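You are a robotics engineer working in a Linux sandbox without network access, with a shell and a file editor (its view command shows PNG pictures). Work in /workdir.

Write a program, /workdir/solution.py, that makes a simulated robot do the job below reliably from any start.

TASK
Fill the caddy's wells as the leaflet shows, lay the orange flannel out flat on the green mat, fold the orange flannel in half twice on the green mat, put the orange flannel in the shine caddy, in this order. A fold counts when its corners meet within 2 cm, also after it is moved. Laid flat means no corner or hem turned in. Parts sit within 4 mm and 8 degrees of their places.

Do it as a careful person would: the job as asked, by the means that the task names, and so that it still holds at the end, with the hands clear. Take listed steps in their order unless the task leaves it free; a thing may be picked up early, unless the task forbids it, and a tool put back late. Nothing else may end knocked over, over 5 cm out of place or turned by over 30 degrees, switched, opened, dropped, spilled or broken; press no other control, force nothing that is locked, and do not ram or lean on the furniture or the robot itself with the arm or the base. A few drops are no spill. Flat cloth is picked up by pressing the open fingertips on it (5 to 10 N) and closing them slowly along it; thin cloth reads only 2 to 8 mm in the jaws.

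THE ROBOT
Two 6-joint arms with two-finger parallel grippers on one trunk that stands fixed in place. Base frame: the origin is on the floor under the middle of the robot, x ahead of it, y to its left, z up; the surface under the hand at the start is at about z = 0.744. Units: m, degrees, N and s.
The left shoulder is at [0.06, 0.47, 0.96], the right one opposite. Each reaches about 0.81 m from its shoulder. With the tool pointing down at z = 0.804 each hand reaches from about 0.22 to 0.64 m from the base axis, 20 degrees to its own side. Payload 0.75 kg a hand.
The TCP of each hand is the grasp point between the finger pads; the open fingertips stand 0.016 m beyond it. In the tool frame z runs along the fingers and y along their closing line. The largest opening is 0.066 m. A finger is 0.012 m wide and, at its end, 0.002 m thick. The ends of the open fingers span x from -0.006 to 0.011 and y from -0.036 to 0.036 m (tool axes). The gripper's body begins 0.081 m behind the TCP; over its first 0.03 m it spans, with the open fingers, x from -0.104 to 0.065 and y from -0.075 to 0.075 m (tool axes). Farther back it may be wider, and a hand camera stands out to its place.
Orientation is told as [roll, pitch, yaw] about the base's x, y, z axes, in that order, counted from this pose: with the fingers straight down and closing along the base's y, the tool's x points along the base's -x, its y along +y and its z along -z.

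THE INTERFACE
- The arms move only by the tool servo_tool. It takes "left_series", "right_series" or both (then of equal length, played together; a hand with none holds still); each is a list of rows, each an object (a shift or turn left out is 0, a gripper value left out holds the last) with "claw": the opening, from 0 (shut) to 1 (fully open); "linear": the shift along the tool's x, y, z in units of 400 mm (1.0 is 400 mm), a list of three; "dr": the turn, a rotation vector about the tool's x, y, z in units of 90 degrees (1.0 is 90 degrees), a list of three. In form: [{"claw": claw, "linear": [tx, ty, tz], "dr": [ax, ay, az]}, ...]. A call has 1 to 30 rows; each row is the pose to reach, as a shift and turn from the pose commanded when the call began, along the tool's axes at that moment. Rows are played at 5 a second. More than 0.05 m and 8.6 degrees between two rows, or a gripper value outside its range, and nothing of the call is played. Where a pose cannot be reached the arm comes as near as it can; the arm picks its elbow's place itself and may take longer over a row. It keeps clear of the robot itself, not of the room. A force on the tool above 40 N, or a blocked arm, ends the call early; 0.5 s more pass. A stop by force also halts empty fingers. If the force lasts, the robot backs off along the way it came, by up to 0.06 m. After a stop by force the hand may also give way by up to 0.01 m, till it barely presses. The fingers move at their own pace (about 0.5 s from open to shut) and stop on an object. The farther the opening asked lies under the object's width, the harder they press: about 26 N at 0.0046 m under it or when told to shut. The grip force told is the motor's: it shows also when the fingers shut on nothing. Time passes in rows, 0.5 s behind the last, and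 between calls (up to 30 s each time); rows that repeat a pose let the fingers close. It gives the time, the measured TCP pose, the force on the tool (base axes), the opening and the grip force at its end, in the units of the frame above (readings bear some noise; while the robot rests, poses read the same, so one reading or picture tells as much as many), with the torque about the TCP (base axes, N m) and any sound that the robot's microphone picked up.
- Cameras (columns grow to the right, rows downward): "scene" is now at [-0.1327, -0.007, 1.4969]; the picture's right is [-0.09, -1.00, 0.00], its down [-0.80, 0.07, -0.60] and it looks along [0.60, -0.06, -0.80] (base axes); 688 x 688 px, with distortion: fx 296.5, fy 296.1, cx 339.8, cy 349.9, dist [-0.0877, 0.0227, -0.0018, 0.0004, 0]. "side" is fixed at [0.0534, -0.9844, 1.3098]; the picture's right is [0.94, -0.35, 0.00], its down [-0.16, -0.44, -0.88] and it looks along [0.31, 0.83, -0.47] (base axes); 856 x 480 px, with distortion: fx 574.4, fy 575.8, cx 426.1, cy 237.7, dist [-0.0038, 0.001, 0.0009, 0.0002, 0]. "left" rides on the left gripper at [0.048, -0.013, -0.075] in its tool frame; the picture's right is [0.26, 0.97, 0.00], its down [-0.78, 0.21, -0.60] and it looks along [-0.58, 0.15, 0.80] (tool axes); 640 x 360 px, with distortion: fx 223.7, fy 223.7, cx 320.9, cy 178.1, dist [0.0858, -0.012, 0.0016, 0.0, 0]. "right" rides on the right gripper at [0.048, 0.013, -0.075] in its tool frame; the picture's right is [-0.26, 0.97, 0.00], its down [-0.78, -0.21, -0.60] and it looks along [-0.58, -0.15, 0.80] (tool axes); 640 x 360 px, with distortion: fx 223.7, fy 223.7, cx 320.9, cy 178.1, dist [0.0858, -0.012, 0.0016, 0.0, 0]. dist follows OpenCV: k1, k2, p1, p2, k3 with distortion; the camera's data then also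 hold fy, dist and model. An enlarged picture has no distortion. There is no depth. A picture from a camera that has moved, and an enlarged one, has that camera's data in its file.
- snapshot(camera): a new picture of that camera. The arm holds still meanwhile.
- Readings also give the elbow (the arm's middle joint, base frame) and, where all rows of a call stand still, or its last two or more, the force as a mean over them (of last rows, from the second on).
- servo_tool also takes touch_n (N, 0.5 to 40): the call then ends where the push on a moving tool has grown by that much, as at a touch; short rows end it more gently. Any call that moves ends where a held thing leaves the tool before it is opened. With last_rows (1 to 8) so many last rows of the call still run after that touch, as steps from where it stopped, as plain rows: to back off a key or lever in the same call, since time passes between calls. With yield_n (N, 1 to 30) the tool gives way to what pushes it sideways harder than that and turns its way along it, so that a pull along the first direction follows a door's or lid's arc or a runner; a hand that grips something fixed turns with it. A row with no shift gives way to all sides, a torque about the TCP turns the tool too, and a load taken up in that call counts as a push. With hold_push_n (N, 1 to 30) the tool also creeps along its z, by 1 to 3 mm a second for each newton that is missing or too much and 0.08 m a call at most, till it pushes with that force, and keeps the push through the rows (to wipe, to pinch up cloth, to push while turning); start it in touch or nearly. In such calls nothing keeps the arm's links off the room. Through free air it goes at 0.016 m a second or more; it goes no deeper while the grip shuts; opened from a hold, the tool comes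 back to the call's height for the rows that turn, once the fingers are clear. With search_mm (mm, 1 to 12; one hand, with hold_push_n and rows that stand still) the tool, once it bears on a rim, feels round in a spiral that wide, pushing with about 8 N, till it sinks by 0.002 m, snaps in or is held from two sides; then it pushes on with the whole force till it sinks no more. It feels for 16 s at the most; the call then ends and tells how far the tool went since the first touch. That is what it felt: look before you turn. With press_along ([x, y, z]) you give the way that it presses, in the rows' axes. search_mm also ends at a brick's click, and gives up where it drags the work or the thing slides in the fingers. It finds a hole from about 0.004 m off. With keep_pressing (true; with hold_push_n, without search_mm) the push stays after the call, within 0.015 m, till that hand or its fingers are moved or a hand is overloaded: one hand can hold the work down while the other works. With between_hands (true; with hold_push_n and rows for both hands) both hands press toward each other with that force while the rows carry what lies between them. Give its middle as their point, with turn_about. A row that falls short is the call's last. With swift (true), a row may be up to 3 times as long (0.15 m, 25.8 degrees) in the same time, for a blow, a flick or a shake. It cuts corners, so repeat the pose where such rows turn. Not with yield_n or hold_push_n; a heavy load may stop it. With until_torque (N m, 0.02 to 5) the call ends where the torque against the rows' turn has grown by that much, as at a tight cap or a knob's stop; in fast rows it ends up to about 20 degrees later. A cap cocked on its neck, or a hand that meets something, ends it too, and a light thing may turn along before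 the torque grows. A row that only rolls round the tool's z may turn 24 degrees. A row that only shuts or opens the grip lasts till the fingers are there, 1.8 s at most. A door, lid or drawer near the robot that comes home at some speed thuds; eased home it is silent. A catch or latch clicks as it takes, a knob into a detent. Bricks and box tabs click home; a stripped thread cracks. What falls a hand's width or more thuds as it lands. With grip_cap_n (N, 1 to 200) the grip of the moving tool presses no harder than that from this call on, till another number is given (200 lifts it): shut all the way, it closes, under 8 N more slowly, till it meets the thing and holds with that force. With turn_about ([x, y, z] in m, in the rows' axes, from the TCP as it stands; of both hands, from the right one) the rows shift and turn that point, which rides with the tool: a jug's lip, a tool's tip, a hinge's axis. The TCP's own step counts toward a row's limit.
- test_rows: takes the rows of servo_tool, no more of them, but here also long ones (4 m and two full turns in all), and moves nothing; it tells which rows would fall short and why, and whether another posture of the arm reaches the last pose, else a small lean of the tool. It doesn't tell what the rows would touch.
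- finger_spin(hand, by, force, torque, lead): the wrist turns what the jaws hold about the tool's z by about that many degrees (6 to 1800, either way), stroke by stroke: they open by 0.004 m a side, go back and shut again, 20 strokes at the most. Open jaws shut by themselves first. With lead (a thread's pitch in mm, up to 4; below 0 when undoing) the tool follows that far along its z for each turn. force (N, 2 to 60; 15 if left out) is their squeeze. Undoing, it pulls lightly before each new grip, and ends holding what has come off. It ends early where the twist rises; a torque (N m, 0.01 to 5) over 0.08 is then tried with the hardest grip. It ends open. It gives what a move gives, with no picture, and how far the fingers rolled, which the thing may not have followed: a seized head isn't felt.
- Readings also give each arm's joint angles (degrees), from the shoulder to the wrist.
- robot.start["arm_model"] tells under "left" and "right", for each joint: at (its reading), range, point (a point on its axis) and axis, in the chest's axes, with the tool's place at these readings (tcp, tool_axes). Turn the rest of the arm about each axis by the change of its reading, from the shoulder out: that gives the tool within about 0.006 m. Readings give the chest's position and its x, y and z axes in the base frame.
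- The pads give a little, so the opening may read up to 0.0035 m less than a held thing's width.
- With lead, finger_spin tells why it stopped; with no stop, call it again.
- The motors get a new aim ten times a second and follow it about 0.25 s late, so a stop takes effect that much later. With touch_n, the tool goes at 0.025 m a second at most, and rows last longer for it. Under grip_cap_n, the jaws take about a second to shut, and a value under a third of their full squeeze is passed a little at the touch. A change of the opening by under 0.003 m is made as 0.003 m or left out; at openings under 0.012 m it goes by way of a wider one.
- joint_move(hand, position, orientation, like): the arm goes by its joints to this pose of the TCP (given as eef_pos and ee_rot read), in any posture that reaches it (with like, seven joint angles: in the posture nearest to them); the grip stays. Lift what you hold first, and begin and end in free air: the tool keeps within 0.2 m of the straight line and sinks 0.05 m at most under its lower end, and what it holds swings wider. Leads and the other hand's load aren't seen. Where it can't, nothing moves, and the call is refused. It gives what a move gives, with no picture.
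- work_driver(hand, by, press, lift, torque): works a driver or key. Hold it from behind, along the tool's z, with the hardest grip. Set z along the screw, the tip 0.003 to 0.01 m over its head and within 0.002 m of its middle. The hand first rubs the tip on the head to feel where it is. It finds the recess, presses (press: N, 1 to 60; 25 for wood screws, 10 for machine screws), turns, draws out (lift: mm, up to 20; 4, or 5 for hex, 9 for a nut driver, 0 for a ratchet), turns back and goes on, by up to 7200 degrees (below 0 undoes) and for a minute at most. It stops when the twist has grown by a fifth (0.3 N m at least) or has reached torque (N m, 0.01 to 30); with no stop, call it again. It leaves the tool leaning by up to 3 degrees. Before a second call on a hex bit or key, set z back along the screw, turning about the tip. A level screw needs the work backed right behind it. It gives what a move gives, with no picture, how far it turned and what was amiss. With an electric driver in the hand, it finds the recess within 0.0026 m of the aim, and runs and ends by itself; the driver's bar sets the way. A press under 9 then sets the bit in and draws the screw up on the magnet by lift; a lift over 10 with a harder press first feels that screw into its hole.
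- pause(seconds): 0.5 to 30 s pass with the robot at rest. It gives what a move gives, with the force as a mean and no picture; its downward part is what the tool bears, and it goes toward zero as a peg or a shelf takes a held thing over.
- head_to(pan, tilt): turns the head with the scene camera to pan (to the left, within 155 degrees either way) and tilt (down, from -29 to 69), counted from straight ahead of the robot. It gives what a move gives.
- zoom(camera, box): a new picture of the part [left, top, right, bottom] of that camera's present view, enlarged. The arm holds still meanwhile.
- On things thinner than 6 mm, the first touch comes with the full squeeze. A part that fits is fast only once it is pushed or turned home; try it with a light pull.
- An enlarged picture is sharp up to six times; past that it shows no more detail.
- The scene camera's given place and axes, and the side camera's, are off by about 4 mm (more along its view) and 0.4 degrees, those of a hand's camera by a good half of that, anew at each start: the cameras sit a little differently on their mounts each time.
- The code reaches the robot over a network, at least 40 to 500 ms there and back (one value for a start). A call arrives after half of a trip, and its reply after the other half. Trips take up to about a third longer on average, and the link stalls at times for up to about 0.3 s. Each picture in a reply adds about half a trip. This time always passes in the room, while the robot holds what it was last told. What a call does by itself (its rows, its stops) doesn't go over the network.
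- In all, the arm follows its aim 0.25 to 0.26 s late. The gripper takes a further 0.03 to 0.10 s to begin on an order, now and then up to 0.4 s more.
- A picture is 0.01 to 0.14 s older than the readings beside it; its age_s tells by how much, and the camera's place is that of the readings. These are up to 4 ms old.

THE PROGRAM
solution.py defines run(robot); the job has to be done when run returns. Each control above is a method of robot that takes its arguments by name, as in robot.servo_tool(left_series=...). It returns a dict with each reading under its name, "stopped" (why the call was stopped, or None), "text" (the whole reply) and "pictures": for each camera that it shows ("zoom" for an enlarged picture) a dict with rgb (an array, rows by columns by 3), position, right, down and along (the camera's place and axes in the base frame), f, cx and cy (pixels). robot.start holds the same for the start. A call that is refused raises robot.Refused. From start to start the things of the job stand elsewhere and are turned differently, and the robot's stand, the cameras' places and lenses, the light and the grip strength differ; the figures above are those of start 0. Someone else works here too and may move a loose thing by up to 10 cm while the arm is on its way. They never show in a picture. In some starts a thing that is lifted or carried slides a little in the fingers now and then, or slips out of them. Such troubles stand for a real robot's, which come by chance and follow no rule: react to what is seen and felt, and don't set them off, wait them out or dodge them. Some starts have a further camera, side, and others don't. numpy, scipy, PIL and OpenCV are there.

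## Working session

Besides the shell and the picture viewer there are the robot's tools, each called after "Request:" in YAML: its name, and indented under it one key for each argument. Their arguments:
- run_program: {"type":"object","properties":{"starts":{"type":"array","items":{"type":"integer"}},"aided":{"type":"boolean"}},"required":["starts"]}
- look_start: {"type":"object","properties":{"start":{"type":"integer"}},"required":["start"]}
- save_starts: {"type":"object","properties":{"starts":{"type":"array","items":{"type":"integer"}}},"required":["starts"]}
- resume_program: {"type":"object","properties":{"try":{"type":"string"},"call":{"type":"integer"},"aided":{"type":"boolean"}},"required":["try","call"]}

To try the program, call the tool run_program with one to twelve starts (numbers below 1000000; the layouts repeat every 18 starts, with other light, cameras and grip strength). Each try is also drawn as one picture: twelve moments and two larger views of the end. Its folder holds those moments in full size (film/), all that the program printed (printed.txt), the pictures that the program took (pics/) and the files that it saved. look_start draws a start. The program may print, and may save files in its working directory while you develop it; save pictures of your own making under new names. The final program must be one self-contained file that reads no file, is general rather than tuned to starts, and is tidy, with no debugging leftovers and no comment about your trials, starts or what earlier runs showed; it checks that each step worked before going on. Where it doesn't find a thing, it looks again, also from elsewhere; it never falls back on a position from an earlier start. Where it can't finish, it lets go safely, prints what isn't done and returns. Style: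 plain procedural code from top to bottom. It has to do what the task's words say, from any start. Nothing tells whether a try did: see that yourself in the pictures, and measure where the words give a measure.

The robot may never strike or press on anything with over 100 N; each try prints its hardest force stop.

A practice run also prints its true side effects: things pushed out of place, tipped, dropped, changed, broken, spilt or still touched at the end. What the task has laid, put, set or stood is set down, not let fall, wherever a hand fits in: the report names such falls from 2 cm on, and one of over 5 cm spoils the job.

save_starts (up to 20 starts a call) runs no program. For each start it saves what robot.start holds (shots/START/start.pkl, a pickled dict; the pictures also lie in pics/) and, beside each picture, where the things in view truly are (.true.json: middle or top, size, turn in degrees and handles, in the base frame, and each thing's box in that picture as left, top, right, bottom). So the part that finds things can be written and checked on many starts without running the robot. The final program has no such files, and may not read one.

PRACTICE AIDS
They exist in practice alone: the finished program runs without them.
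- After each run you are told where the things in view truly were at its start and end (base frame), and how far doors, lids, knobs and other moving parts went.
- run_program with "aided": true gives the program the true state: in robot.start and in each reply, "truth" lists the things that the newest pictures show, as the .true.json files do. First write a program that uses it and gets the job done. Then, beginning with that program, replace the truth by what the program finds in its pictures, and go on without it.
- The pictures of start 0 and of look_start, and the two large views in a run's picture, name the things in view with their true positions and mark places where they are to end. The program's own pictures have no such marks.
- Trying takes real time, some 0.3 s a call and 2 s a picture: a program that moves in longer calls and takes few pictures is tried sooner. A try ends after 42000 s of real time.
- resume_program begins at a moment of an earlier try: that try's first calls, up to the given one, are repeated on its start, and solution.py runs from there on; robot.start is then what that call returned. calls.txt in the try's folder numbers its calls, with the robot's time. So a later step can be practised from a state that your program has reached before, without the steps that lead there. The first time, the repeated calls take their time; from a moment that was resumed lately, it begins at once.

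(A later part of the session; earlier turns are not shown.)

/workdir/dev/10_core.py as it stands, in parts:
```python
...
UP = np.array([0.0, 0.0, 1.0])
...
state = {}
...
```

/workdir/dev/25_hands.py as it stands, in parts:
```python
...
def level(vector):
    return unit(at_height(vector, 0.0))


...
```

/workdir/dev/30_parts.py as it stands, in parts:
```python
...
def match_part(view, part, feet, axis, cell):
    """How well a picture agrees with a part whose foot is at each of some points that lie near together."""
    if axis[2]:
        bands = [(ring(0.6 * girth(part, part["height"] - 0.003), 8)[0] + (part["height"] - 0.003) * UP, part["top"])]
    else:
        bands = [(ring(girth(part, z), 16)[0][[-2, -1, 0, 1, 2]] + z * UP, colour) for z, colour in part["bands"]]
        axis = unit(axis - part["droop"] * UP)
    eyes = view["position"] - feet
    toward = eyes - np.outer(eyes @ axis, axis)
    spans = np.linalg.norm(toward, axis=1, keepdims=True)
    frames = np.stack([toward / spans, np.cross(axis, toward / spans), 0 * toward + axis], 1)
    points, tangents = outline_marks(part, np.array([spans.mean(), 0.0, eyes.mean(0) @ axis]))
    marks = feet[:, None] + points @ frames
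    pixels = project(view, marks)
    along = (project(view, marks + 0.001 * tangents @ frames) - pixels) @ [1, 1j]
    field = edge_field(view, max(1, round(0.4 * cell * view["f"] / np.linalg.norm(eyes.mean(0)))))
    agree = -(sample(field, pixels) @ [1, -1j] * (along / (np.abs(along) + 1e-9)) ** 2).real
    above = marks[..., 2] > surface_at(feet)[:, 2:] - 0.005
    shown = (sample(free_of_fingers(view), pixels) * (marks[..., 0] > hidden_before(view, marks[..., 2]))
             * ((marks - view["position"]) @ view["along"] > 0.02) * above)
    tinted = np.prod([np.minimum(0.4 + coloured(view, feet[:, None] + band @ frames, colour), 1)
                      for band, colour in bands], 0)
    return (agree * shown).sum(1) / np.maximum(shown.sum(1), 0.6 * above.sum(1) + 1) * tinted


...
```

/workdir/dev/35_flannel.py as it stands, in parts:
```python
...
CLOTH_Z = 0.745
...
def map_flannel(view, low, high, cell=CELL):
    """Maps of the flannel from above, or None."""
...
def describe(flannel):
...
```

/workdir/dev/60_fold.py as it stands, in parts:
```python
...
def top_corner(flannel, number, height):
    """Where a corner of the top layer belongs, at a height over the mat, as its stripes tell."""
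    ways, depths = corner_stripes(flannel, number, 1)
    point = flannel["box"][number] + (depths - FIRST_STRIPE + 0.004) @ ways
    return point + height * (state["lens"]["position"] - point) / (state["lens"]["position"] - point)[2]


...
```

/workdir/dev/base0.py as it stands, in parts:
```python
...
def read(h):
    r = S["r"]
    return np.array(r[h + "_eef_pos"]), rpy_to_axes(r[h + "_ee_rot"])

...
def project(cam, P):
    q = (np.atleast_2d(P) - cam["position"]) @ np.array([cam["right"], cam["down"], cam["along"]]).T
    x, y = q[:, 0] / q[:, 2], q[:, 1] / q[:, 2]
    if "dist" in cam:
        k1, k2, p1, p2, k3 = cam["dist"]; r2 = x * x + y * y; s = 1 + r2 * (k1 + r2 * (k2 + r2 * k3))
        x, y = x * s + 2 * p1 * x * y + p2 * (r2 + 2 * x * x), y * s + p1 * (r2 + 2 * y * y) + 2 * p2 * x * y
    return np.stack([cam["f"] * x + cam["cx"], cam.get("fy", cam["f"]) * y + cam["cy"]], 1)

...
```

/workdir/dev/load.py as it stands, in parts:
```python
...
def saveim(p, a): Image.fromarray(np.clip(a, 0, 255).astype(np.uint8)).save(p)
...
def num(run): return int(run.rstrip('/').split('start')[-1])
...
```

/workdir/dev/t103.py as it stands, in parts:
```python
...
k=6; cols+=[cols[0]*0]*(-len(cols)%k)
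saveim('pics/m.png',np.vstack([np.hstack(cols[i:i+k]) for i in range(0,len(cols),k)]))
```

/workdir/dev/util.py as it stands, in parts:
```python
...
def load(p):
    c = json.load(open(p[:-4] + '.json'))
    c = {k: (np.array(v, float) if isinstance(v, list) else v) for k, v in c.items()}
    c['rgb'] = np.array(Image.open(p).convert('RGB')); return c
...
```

```bash
cd /workdir && cat dev/40_cloth.py dev/45_hems.py dev/47_iron.py
```

```text
# ---------------------------------------------------------------- handling cloth


def pressing(hand, point, facing, pitch=0, tilt=np.zeros(3)):
    """A free pose with both fingertips on the surface at a point, pitched about as asked, or None."""
    for lean in sorted(range(-44, 45, 2), key=lambda lean: abs(lean - pitch)):
        heel = 0.0035 + 0.003 * abs(math.sin(math.radians(lean)))
        pose = leaning(hand, surface_at(point) + heel * UP, facing, heading(facing), [lean], tilt)
        if pose is not None:
            return pose
    return None


def thickness(hand):
    """What the shut jaws hold, with what their squeeze takes away."""
    return opening(hand) + 0.000022 * state["readings"][hand + "_finger_force"]


def holding(hands):
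    return all(opening(hand) > 0.001 for hand in hands)


def bear_down(hands, push):
    """Has the motors press the fingertips straight down with a force, where they stand."""
    aims = {}
    for hand in hands:
        q, first = readings_for(hand, *state["goal"][hand]), state["aim"][hand]
        state["push"][hand], state["going"][hand] = push, np.array([0.0, push > 0, 0.0, 0.0, 0.0, 0.0])
        aims[hand] = [blend(hand, first, motor_aim(hand, q, state["going"][hand]), share, False) for share in (0.25, 0.5, 0.75, 1.0)]
    play(aims)


def slide_jaws(shifts, width):
    """Brings the pressing jaws slowly to a width, while each hand moves by its shift. Near their end they shut at once."""
    first, starts, push = max(opening(hand) for hand in shifts), goals(shifts), max(state["push"].values())
    for _ in range(4):
        now = max(opening(hand) for hand in shifts)
        widths = np.linspace(now, width, math.ceil(abs(width - now) / 0.0045 + 1e-6) + 1)[1:]
        widths = np.repeat(np.r_[widths[:-1][widths[:-1] > 0.012], width], 2)
        shares = (np.convolve(np.r_[now, widths], [0.5, 0.5], "valid") - first) / (width - first)
        if not follow({hand: [shifted(starts[hand], shift * share) for share in shares] for hand, shift in shifts.items()},
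                      widths=widths)["stopped"]:
            break
        for hand, shift in shifts.items():
            state["goal"][hand] = shifted(starts[hand], shift * (opening(hand) - first) / (width - first))
        if all(abs(opening(hand) - width) < 0.004 for hand in shifts):
            break
        bear_down(shifts, push)
    set_jaws({hand: width for hand in shifts})


def rise(hands, shift):
    """Lifts the hands off the surface that they pressed on."""
    bear_down(hands, 0.0)
    go(goals(hands), shift, step=0.012)


def press(poses, push):
    """Sets the fingertips down exactly, from just above, and presses."""
    go(poses, 0.004 * UP, step=0.007)
    settle(poses, 0.0008, 3)
    go(poses, step=0.004)
    bear_down(poses, push)


def pinch(poses, shifts, width, push=8.0, lift=0.02 * UP):
    """From above their poses, presses the open fingertips on the cloth, closes them along it and lifts a little.

    Each hand moves by its shift as the jaws gather the cloth. One that stays empty tries again, more firmly."""
    empty = poses
    for more in (0.0, 3.0):
        go(empty, 0.025 * UP, step=0.02, jaws=width)
        press(empty, push + more)
        peek(empty, "push")
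        slide_jaws({hand: shifts[hand] for hand in empty}, 0.0)
        peek(empty, "shut")
        rise(empty, lift)
        peek(empty, "up")
        empty = {hand: pose for hand, pose in empty.items() if thickness(hand) < 0.0017}
        if not empty:
            return True
    return False


def let_go(hands):
    """Opens the jaws over the cloth and lifts them clear of it."""
    set_jaws({hand: 0.04 for hand in hands}, 4)
    go(goals(hands), 0.06 * UP, step=0.02)


def pat(point):
    """Presses the cloth down at a point with the shut fingertips of the nearer hand."""
    hand = nearer_first(point)[0]
    pose = pressing(hand, point, bearing(outward(hand, point)))
    if pose is not None:
        approach({hand: pose}, 0.1)
        go({hand: pose}, 0.04 * UP, step=0.02, jaws=0.0)
        settle([hand], 0.001, 2)
        go({hand: pose}, 0.003 * UP, step=0.006)
        bear_down([hand], 10.0)
        rise([hand], 0.08 * UP)


def drag(starts, ends):
    """Presses the shut fingertips of both hands on the cloth at two points and slides it. False if they can't reach."""
    for hands, facing in itertools.product((HANDS, HANDS[::-1]), np.radians([70, 55, 40, 25, 10])):
        first, last = ({hand: pressing(hand, point, -SIDE[hand] * facing, 10) for hand, point in zip(hands, points)}
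                       for points in (starts, ends))
        if None not in [*first.values(), *last.values()] and apart(first) and apart(last):
            approach(first)
            go(first, 0.02 * UP, step=0.02, jaws=0.0)
            press(first, 5.0)
            go(last, step=0.008)
            rise(HANDS, 0.06 * UP)
            return True
    return False


def slide_flannel(flannel, place):
    """Draws the open flannel to a place by the two quarters that lead. False if the hands can't do that."""
    corners, frame = corners_of((0.0, 0.0, 0.0), (0.095, 0.095), CLOTH_Z), frame_of(flannel["square"])
    lead = corners[np.argsort(corners @ to_frame(frame, np.r_[place[:2], 0.0]))[2:]]
    lead = lead[np.argsort(-lead[:, 1])]
    log("SLIDE", frame, place)
    return drag(from_frame(frame, lead), from_frame(place, lead))


# ---------------------------------------------------------------- holding the flannel by a hem

HEM = 0.03  # how much of a hem is gathered into the jaws
HEM_WIDTH = 0.04
SIDE_GAP = 0.018  # how far from its ends both hands pinch a hem
HANGING = 0.24  # how far the flannel hangs down from them
FACE_TO_FACE, BACK_TO_BACK = 14, -18  # the pitch of the hands. Back to back, they come much nearer to each other
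# Reach and rise of the hands as the free hem meets the mat. It has to brush the mat first, or it tucks under.
BRUSH = ((-0.087, 0.042), (-0.087, 0.022), (-0.04, 0.009), (0.008, -0.004), (0.053, -0.036), (0.097, -0.077), (0.14, -0.108),
         (0.18, -0.132))


def line_of(left, right):
    """The middle, bearing and length of the line from a point on the right to one on the left."""
    return (left + right) / 2, bearing(left - right), np.linalg.norm((left - right)[:2])


def hem_spot(hem, index):
    """A point of a hem, and the way into the flannel from there."""
    near = hem[max(index - 14, 0):index + 15]
    return near.mean(0), np.cross(UP, level(near[-1] - near[0]))


def hem_grip(hand, spot, toward, pitch, roll=0.0, depth=HEM - HEM_WIDTH / 2):
    """A pose with the jaws across a hem, their middle so deep inside a spot, or None. With a roll, the outer finger bears.

    The fingers lean along the hem toward a point. With a pitch below zero, the hand has its back to that point."""
    point, inward = spot
    inside, along = point + depth * inward, np.cross(inward, UP)
    if np.all(np.abs(to_frame(state["caddy"], inside)[:2]) < CADDY_HALF + 0.025):
        return None
    facing = bearing(along if (along @ (toward - point) > 0) == (pitch >= 0) else -along)
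    return pressing(hand, inside, facing, pitch, roll * inward)


def hem_grips(spots, least=FACE_TO_FACE, **options):
    """Poses of both hands at two spots of a hem, or None if they have no room there."""
    for pitch in least + np.sign(least) * np.array([0, 8, 16]):
        poses = {hand: hem_grip(hand, spots[hand], spots[other(hand)][0], pitch, **options) for hand in HANDS}
        if None in poses.values():
            break
        if apart(poses):
            return poses
    return None


def come_over(poses):
    """Brings leaning hands over their poses from the side of their wrists, so that they keep clear of each other."""
    approach({hand: shifted(pose, -0.06 * at_height(pose[1][:, 2], 0.0)) for hand, pose in poses.items()})


def pinch_hem(poses, spots):
    """Gathers a hem against the fingers that stand on the cloth. False, with the hands clear, if one stays empty."""
    come_over(poses)
    if pinch(poses, {hand: (HEM_WIDTH / 2 + 0.001) * spots[hand][1] for hand in poses}, HEM_WIDTH):
        log("HEM", ["%.4f" % thickness(hand) for hand in poses])
        return True
    let_go(poses)
    return False


def hem_poses(points, yaw, pitch):
    """Poses of the hands that hold a hem at two points, with their jaws along a bearing."""
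    return side_by_side({hand: (point, yaw - SIDE[hand] * np.sign(pitch) * math.pi / 2,
                                -SIDE[hand] * abs(pitch) * heading(yaw + math.pi / 2)) for hand, point in zip(HANDS, points)})


def hem_hold(place, reach, height, hold):
    """Poses of the hands at a height over the mat and so far beyond a place. The hold is their span and their pitch."""
    return hem_poses(from_frame(place, [[reach, SIDE[hand] * hold[0] / 2, MAT_Z + height] for hand in HANDS]), place[2], hold[1])


def follow_both(path, step):
    follow({hand: [poses[hand] for poses in path] for hand in HANDS}, step=step)


def carry_hem(place, stages, hold, step):
    """Takes the hem in both hands through stages, each a reach beyond a place and a height."""
    follow_both([hem_hold(place, reach, height, hold) for reach, height in stages], step)


def brush_stages(place, length):
    """The stages that land a hem, this far below the hands, at a place. They keep clear of the robot's stand."""
    reaches, rises = np.transpose(BRUSH)
    lacking = np.maximum(PLATFORM_X + 0.025 - place[0] - reaches[:3], 0)
    return np.c_[reaches + np.r_[lacking, lacking[2] * np.array([0.6, 0.4, 0.2, 0.0, 0.0])], length + rises]


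def lift_by_hem(poses, spots, hold, place):
    """Both hands pinch a hem, peel the flannel off and carry it to a place. False if they missed."""
    if not pinch_hem(poses, spots):
        return False
    middle, across, _ = line_of(held_point("left"), held_point("right"))
    peeled = np.r_[(middle + 0.04 * (spots["left"][1] + spots["right"][1]))[:2], across - math.pi / 2]
    reach, height = brush_stages(place, HANGING)[0]
    way = np.r_[from_frame(place, [reach, 0.0, 0.0])[:2] - peeled[:2], wrapped(place[2] - peeled[2])]
    path = [hem_hold(peeled, 0.0, 0.18, hold)] + [hem_hold(peeled + share * way, 0.0, height, hold) for share in np.linspace(0, 1, 5)]
    follow_both(path, 0.025)
    return holding(HANDS)


def land_hem(place, hold, lowerings):
    """Lands the free hem of the hanging flannel at a place, and again from other heights till it lies spread there.

    Gives the frame at the middle of that hem, or None if it isn't spread, and the frame that the hands went along."""
    region = corners_of(np.r_[from_frame(place, [0.03, 0, 0])[:2], place[2]], (0.1, FLANNEL / 2 + 0.05), CLOTH_Z)
    track, free, miss = place, None, np.zeros(3)
    for count, (lower, change) in enumerate(zip(lowerings, np.diff(lowerings, prepend=0.0))):
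        track = np.r_[from_frame(track, [change, 0.0, 0.0] - miss)[:2], place[2]]
        stages = brush_stages(track, HANGING - lower)
        if count:
            carry_hem(track, [(0.09, stages[0, 1])], hold, 0.03)
        carry_hem(track, stages[:2], hold, 0.025)
        peek(HANDS, "hang")
        carry_hem(track, stages[2:], hold, 0.06)
        flannel = map_flannel(scene_zoom(region), region.min(0), region.max(0))
        VIEWS[-1][1]["tag"] = "look free"; cloth("free")
        if flannel is None or not holding(HANDS):
            return None, track
        left, right, flaw = near_hem(flannel, place[2])
        log("FREE", np.ravel([to_frame(place, c)[:2] for c in (left, right)]), "flaw %.3f" % flaw)
        middle, across, _ = line_of(left, right)
        free = np.r_[middle[:2], across - math.pi / 2] if flaw < SPREAD else None
        miss = to_frame(place, middle) * (flaw < SPREAD, flaw < 2 * SPREAD, 0.0)
        if free is not None and miss[0] > -0.017 and abs(miss[1]) < 0.012:
            break
    return free, track


def leaflet_room(start):
    """How far the hands may reach beyond a frame, short of the leaflet."""
    return MAT_HALF - 0.012 - to_frame(state["mat"], np.r_[start[:2], 0.0])[0]


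def sweep_hem(start, reach, end, hold, height):
    """Lets the hem go, so far beyond a frame, and sweeps its gathered flap over with the nearer fingers."""
    set_jaws({hand: 0.022 for hand in HANDS}, 3)
    end = min(end, leaflet_room(start))
    carry_hem(start, [((reach + end) / 2, 0.015), (end, height)], hold, 0.008)
    peek(HANDS, "swept")
    go(goals(HANDS), 0.045 * UP, step=0.02)


def lay_out(start, hold):
    """Lays the rest of the flannel down beyond its landed hem."""
    reach = min(FLANNEL - HEM, leaflet_room(start))
    carry_hem(start, [(reach - 0.02, 0.06), (reach, 0.018)], hold, 0.02)
    sweep_hem(start, reach, reach + 0.048, hold, 0.01)


def near_spots(flannel, gaps):
    """The spots for both hands, these gaps from the ends of the near hem. Where it is raised, its stripe tells its place."""
    left, right, _ = near_hem(flannel, flannel["frame"][2])
    along, dents = level(right - left), dent_depths(flannel, left, right)
    depths = np.minimum(np.median([dents[3:15], dents[-15:-3]], 1), stripe_depths(flannel, left, right)[::2] - FIRST_STRIPE + 0.005)
    ends = [end + SIDE[hand] * gap * along + max(depth, -0.025) * np.cross(UP, along)
            for hand, end, gap, depth in zip(HANDS, (left, right), gaps, depths)]
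    return {hand: (end, np.cross(UP, level(ends[1] - ends[0]))) for hand, end in zip(HANDS, ends)}


# ---------------------------------------------------------------- smoothing hems

STROKE = {"roll": -2.5, "depth": FULL_OPENING / 2}  # the inner finger bears, and the outer one ends on the spot


def stroke(poses, inward):
    """One finger of each hand holds the cloth down while the other strokes it outward, till the jaws stand open at their pose."""
    firsts = {hand: shifted(pose, FULL_OPENING / 2 * inward) for hand, pose in poses.items()}
    come_over(firsts)
    go(firsts, 0.03 * UP, step=0.02, jaws=0.0)
    press(firsts, 6.0)
    slide_jaws({hand: -FULL_OPENING / 2 * inward for hand in poses}, FULL_OPENING)
    peek(poses, "swept")
    rise(poses, 0.035 * UP)


def grips_at(point, inward, **options):
    """Each hand that reaches a spot of a hem, with its pose and the way along its jaws, the best first."""
    for slant, hand in itertools.product(np.radians([0, 20, -20, 40, -40]), nearer_first(point)):
        way = heading(bearing(inward) + slant)
        pose = hem_grip(hand, (point, way), point + outward(hand, point), 0, **options)
        if pose is not None and is_free(hand, *shifted(pose, options["depth"] * way), 0.0):
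            yield hand, pose, way


def stroke_spot(point, inward):
    """One hand strokes the cloth out toward a point. False if no hand reaches it."""
    for hand, pose, way in grips_at(point, inward, **STROKE):
        log("STROKE", hand, point, "%.0f" % math.degrees(bearing(way)))
        park([other(hand)])
        stroke({hand: pose}, way)
        return True
    return False


def crimp(point, inward):
    """One hand comes down on a raised hem from behind, pinches a low ridge there and opens it, so that the hem stays down."""
    for hand, pose, way in itertools.islice(grips_at(point, inward, depth=0.023), 1):
        log("CRIMP", hand, point, "%.0f %.0f" % (math.degrees(bearing(inward)), math.degrees(bearing(way))), np.degrees(attitude(pose[1])[1]).round())
        park([other(hand)])
        come_over({hand: shifted(pose, 0.02 * way)})
        go({hand: pose}, 0.02 * way + 0.028 * UP, step=0.02, jaws=0.038)
        settle([hand], 0.0015, 1)
        press({hand: pose}, 8.0)
        set_jaws({hand: 0.022}, 6)
        peek([hand], "ridge")
        set_jaws({hand: 0.044}, 8)
        rise([hand], 0.06 * UP)


def far_spots(left, right):
    """The spots for both hands at the very ends of a far hem."""
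    along = level(right - left)
    return {hand: (end + SIDE[hand] * 0.013 * along, np.cross(along, UP)) for hand, end in zip(HANDS, (left, right))}


def stroke_hem(left, right, pitch):
    """Strokes out both ends of the far hem, with both hands at once where they have room."""
    spots = far_spots(left, right)
    poses = hem_grips(spots, pitch, **STROKE)
    log("IRON", left, right, bool(poses))
    if poses:
        stroke(poses, spots["left"][1])
    else:
        for spot in spots.values():
            stroke_spot(*spot)
```

```bash
cd /workdir && cat > dev/t113.py <<'EOF'
# per attempt: corners by layer in the packet's frame (n2 toward the fold-2 hem, n1 toward the open side), relative to L1. t113.py tags runs...
exec(open('dev/load.py').read())
def log(*a): pass
def light(run):
    calls,views,st=pickle.load(open(run+'/log.pkl','rb'))
    fs=[f for f in sorted(glob.glob(run+'/pics/*.png'),key=lambda f:int(os.path.basename(f).split('_')[0])) if not os.path.basename(f).startswith('000')]
    fs=fs[len(fs)-len(views):]
    return calls,[dict({k:x for k,x in v.items() if isinstance(k,str) and k!='colours'},call=n,file=f) for (n,v),f in zip(views,fs)],st
def rgb(v): return dict(v,rgb=np.array(Image.open(v['file']).convert('RGB')))
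def remap(v):
    T=v['truth']['orange flannel']; m=np.array(T['centre']); m[2]=CLOTH_Z
    return describe(map_flannel(rgb(v),m-.2,m+.2))
def attempts(views):
    """lists of (order of own corners L1..L4, views)"""
    out=[]; last=None
    for v in views:
        t=v.get('tag','')
        if t.startswith('look round'): last=v
        elif t:
            if last is not None and ('taut' in t or 'first_fold' in t):
                c0=np.array(last['truth']['orange flannel']['own_corners'])
                far=np.argsort(-c0[:,0]); A=far[:2][np.argsort(c0[far[:2],1])]; B=far[2:][np.argsort(c0[far[2:],1])]
                out.append(([A[0],B[0],B[1],A[1]],[last])); last=None
            if out and last is None: out[-1][1].append(v)
    return out
def corners(v,st,o): return np.array(v['truth']['orange flannel']['own_corners'])[o]+np.r_[st['mat'][:2]-v['truth']['green mat']['top'][:2],0]
def mx(c,n=3): return 1000*max(np.linalg.norm((a-b)[:n]) for a in c for b in c)
if sys.argv[0].endswith('t113.py'):
  tags=sys.argv[1].split(',')
  for run in sys.argv[2:]:
    calls,views,st=light(run); state.update(st)
    for n,(o,vs) in enumerate(attempts(views)):
      for v in vs:
        if not any(v['tag'][5:].startswith(t) for t in tags): continue
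        f=remap(v); c=corners(v,st,o)
        k=np.linalg.norm(f['box']-c.mean(0),axis=1).argmin(); b=f['box']
        n2=level(b[k]-b[(k+1)%4]); n1=np.cross(UP,n2); R=np.array([n2,n1,UP]).T
        rel=lambda p:'(%3.0f %3.0f %2.0f)'%tuple(1000*(p-c[0])@R)
        print('%3d.%d %-8s'%(num(run),n,v['tag'][5:13]),'z%.0f'%(1000*c[0,2]-744),*[rel(p) for p in c[1:]],'max %2.0f xy %2.0f'%(mx(c),mx(c,2)),'top',rel(top_corner(f,k,.007))[1:8],'box',rel(b[k])[1:8],'gap %.0f'%(1000*f['gaps'][k]))
EOF
python3 dev/t113.py crimp_packet,stow runs/119_start{1,3,5,7,9,12,16,20,26,35}
```

```text
  1.0 crimp_pa z4 (  0  -1  5) ( -5   1 10) (-147 -112  5) max 185 xy 185 top  -9  -1 box  -1  -2 gap 1
  1.1 crimp_pa z4 ( -1  -1  3) ( -0  -2  3) (-17 -12  3) max 21 xy 21 top  -7  -6 box  -2  -0 gap 1
  1.1 stow     z8 ( -0  -3  6) ( -3  -8  5) (-19 -15  3) max 24 xy 24 top -11 -10 box   4  -4 gap 5
  3.0 crimp_pa z1 (  1   8  2) ( 11   4  4) (  6 -15 13) max 26 xy 24 top   1 -11 box   7   6 gap 3
  3.0 crimp_pa z1 (  2   8  2) ( 12   5  3) (  7 -14 13) max 25 xy 22 top   3 -10 box   9   7 gap 3
  3.0 crimp_pa z1 (  3   8  2) ( 13   6  3) ( 10 -12 12) max 23 xy 21 top   8  -9 box  12   6 gap 2
  3.1 crimp_pa z4 ( -7   4  2) ( 19 -10 -2) (  4  -2  1) max 30 xy 30 top   6  -6 box  19   0 gap 11
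  3.1 stow     z9 ( -6   1  1) ( 13 -13  0) ( -3  -8  1) max 23 xy 23 top  -4 -11 box  16  -3 gap 18
  3.1 stow     z9 ( -6   1  1) ( 13 -14  0) ( -3  -8  1) max 24 xy 24 top  -3 -14 box  17  -7 gap 15
  5.0 crimp_pa z5 (  8  -4  0) (  7  -5  7) (  1   7  9) max 16 xy 14 top  -4   3 box   9   5 gap 8
  5.1 crimp_pa z4 (  5  -1  3) (  7  -3  6) ( -1  -6 12) max 14 xy  9 top  -3  -1 box  10   1 gap 8
  5.1 stow     z9 (  4  -3  2) (  2 -13  4) ( -7 -12 10) max 17 xy 14 top  -8  -7 box   8   0 gap 9
  7.2 crimp_pa z1 (  1   6  2) (  8   8  7) ( -2  -9 19) max 23 xy 20 top  -3   1 box   7   6 gap 2
  7.2 stow     z3 (  1   2  3) (  5   1  9) ( -8  -8 24) max 26 xy 16 top  -3  -2 box   8  -0 gap 9
  9.0 crimp_pa z1 ( 11  -1  4) (  0   3  2) ( -1 -12  9) max 17 xy 16 top  -2  -8 box  10   3 gap 5
  9.1 crimp_pa z7 (  8  -2  0) ( 10  -4  0) ( -4  -1  7) max 16 xy 14 top  -2  -5 box  11  -0 gap 6
  9.1 stow     z16 (  9  -3  0) ( 11  -6 -2) (  3  -6  4) max 13 xy 12 top   2 -10 box  17  -1 gap 12
 12.0 crimp_pa z1 ( -1  -2  2) (  6  -2  4) (  5  -5  6) max  9 xy  7 top  -2  -3 box   5  -2 gap 3
 12.1 crimp_pa z1 (  4  -5  5) ( 13 -12  4) ( 10 -17  8) max 21 xy 20 top   4  -8 box  13  -2 gap 13
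 12.1 stow     z5 (  3  -5  6) ( 10 -14  3) (  7 -12 10) max 17 xy 17 top   4 -11 box  11  -6 gap 11
 16.0 crimp_pa z7 (  4  -6  0) (  3 -10  1) (  3  -1  4) max 11 xy 11 top  -3  -7 box   4  -0 gap 6
 16.1 crimp_pa z4 (  2  -2  1) (  1  -1  2) ( -1   7  1) max  9 xy  9 top  -7   1 box   1   3 gap 1
 16.1 stow     z8 (  2  -2  0) (  2   2  1) (  1   7  3) max 10 xy  9 top  -8   9 box  -0   5 gap 5
 20.0 crimp_pa z1 ( -2   1  2) ( 10  -0  0) (  0   0 13) max 16 xy 12 top  -1   1 box  11   0 gap 2
 20.1 crimp_pa z1 (  4  -1  2) (  7   3  3) (  7   1 12) max 14 xy  8 top  -1   2 box   5  -0 gap 2
 20.1 stow     z3 (  4  -2  3) (  4   1  5) (  2   1 14) max 14 xy  4 top  -5   2 box  -0  -4 gap 1
 26.0 crimp_pa z1 (  3  -4  3) (  3   6  4) ( -1   7  5) max 11 xy 11 top  -5   1 box   5   3 gap 2
 26.1 crimp_pa z2 (  1  -1  2) ( 20  -2 -1) ( -1   4  8) max 23 xy 21 top   1  -3 box  19  -2 gap 1
 26.1 stow     z9 (  1  -4  5) ( 15 -19 -6) (  3  -9  4) max 25 xy 24 top   2  -6 box  16  -7 gap 13
 35.0 crimp_pa z1 (-11 -14  1) ( 10  -2  6) (  7   1 14) max 27 xy 25 top   2   2 box  10  -0 gap 6
 35.1 crimp_pa z1 (-21  -7  1) (  4  14  2) (-11  17 12) max 33 xy 33 top -11  19 box   3  16 gap 4
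 35.1 stow     z7 (-20  -8 -3) (  2  11  4) (-14  17 11) max 30 xy 29 top -14  20 box   3  12 gap 9
 35.1 stow     z7 (-20  -8 -3) (  2  12  4) (-16  16  9) max 30 xy 29 top  -9  18 box   4  10 gap 9
```

```bash
cd /workdir && cat > dev/t114.py <<'EOF'
# L2-L1 and L3-L4 through the steps: (out along the hem, toward the open side, z)
exec(open('dev/t113.py').read())
tags=sys.argv[1].split(',')
for run in sys.argv[2:]:
    calls,views,st=light(run); state.update(st)
    for n,(o,vs) in enumerate(attempts(views)):
        row=[]
        for t in tags:
            v=[v for v in vs if v['tag'][5:].startswith(t)]
            if not v: continue
            c=corners(v[-1],st,o); out=level(c[0]+c[1]-c[2]-c[3]); n1=np.cross(UP,out)
            row.append('%3.0f %3.0f %2.0f;%3.0f %3.0f %2.0f A%3.0f'%(*(1000*(c[1]-c[0])@np.array([out,n1,UP]).T),*(1000*(c[2]-c[3])@np.array([-out,n1,UP]).T),1000*np.linalg.norm(c[0]-c[3])))
        c=corners(vs[0],st,o)
        print('%3d.%d'%(num(run),n),'A%.0f B%.0f'%(1000*np.linalg.norm(c[0]-c[3]),1000*np.linalg.norm(c[1]-c[2])),' | '.join(row))
EOF
python3 dev/t114.py first_fold,crimp_strip,turn_strip,taut runs/119_start{1,3,5,7,9,12,16,20,26,35}
```

```text
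  1.0 A267 B275   1  -9 13; -2  13  1 A276 |   3   2 10; -3  14  1 A277 |   3   3 10; -3  13  1 A271 |  -0  -1  7;-12  16 34 A269
  1.1 A267 B273  -7 -16  5;  3   8  7 A268 |  -2  -4  6;  1   8  5 A267 |  -4  -4  6;  2   6  6 A270 |  -5  -4  6;  1  -2 12 A249
  3.0 A275 B275   0  -5 15; -4   1 14 A275 |   1   8  8; -5  11 14 A276 |   1   8  8; -4  11 14 A275 |   0   7  9; -2  12 28 A248
  3.1 A270 B269   1 -33 -5; -0 -50 -5 A272 |  -1  -1  1;  0  -6  5 A272 |  -2  -0  1; -0  -7  5 A275 | -11   6  2;  1 -13  5 A249
  5.0 A258 B276   9 -16  3;-15 -31 -9 A265 |   8  -3  0;-17 -17 -7 A269 |   8  -2 -1;-16 -17 -7 A271 |   7  -3 -1; -1 -17  3 A244
  5.1 A275 B277  -4 -16  9; -6 -10 18 A275 |   3  -4  7; -6   5 15 A275 |   3  -4  7; -5   2 16 A275 |   2  -6  6;  3  13  6 A254
  7.0 A267 B271 -13 -14  7; -3  -3 20 A271 | -11  -1  8;  1  -1  9 A273 | -11  -0  8;  4  -3 10 A268 | -14   1  7;  7   4 17 A237
  7.1 A263 B267  -6  22  8; -4 -10  3 A270 |  27 -231  0;-40 -232 37 A266
  7.2 A268 B269  -2  -0 14; -6  -4 25 A271 |   1   7  6; -8  13 17 A276 |   0   8  6; -7  12 17 A274 |  -1   6  6; -2  26 22 A251
  9.0 A271 B270   8  -7 23;-14  -5 14 A272 |   9   3  1;-13   4 17 A276 |   9   3  1;-13   3 17 A277 |   9   1  2;-25  11 37 A272
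  9.1 A256 B266  18 -10  3;-16 -14 23 A258 |  11  -4  1;-13 -12 18 A266 |  11  -3  2;-12 -13 17 A268 |  12  -3  2; -2  -4  5 A240
 12.0 A260 B270 -14  -4  3; -2 -10  5 A269 |  -5  -2  3; -2   0 10 A271 |  -5   2  5; -1  -1  9 A270 |  -4  -1  4; -5  14 12 A249
 12.1 A264 B263 -19 -22  8; -5 -17 18 A271 |  -6  -4  7; -5  -3 20 A273 |  -6  -4  7; -3  -5 21 A268 |  -5  -5  6; -3  14 14 A248
 16.0 A265 B276   5 -25  5; -7 -20 13 A268 |   3  -6  0; -1  -3 -1 A268 |   2  -6  0; -1  -3 -2 A270 |   3  -6  0; -4 -17 23 A249
 16.1 A270 B271   4 -28 -3; -8 -47  4 A274 |   1  -2  0; -8 -15  9 A270 |   1  -1  0; -7 -15 10 A272 |   1  -2  0; -7 -11 24 A251
 20.0 A266 B274  -4 -14 11;  4   1  3 A273 |  -3  -2  9;  3  -0  2 A275 |  -2  -3  9;  5  -1  2 A270 |  -3  -3  9;-10   4 26 A260
 20.1 A260 B270   3 -20  8; -6   6  3 A268 |   5  -6  8; -7   4  5 A271 |   5  -4  9; -5   4  6 A270 |   4  -5  8; -3  18  3 A244
 26.0 A271 B274   2 -15 10;-11 -12 -2 A274 |   2  -6  4; -9  -6  2 A274 |   2  -6  5; -7  -7  1 A275 |   2  -5  4; -2  -3  4 A247
 26.1 A262 B274  -0 -12  7;  2 -12 11 A267 |   2  -2  8;  0  -1 12 A271 |   2  -2  8;  1  -1 11 A271 |   2  -3  7; -3 -17  5 A250
 35.0 A274 B272 -15 -50 15; -8 -36  8 A275 | -13 -13  1; -9  -0  3 A276 | -12 -13  1; -7  -2  3 A276 | -12 -12  1; -7   5 24 A256
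 35.1 A267 B267 -24  -9  9;  3  -0 13 A270 | -23 -10  2;  3  -1 11 A268 | -23  -9  2;  4  -2 11 A268 | -23  -9  2;  2   3 23 A257
```

```bash
cd /workdir && cat > dev/t115.py <<'EOF'
# raw crops round the true corners for every attempt: t115.py tag half_size px runs...   (L1 blue, L2 green, L3 cyan, L4 white)
exec(open('dev/t113.py').read())
tag=sys.argv[1]; w=float(sys.argv[2]); n=int(sys.argv[3]); cols=[]
for run in sys.argv[4:]:
    calls,views,st=light(run); state.update(st)
    for a,(o,vs) in enumerate(attempts(views)):
        v=[v for v in vs if v['tag'][5:].startswith(tag)]
        if not v: continue
        v=rgb(v[-1]); c=corners(v,st,o); mid=np.median(c,0); m=np.array(v['truth']['orange flannel']['centre'])
        mid=mid+min(w*.6,.095)*level(m-mid)
        p=project(v,mid); r=w*v['f']/np.linalg.norm(mid-v['position']); s=n/2/r
        M=np.array([[s,0,n/2-s*p[0]],[0,s,n/2-s*p[1]]]); im=cv2.warpAffine(v['rgb'],M,(n,n),flags=cv2.INTER_CUBIC)
        for q,col in zip(project(v,c),((0,0,255),(0,200,0),(0,255,255),(255,255,255))): cv2.circle(im,tuple(int(a) for a in M@np.r_[q,1]),2,col,-1)
        cv2.putText(im,'%d.%d max %.0f'%(num(run),a,mx(c)),(2,12),0,.45,(255,255,0),1,cv2.LINE_AA); cols.append(im)
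k=min(len(cols),int(1800/n)); cols+=[cols[0]*0]*(-len(cols)%k)
saveim('pics/m.png',np.vstack([np.hstack(cols[i:i+k]) for i in range(0,len(cols),k)]))
EOF
python3 dev/t115.py crimp_packet .105 300 runs/119_start{1,3,5,7,9,12,16,20,26,35}
```

```text
(no output)
```

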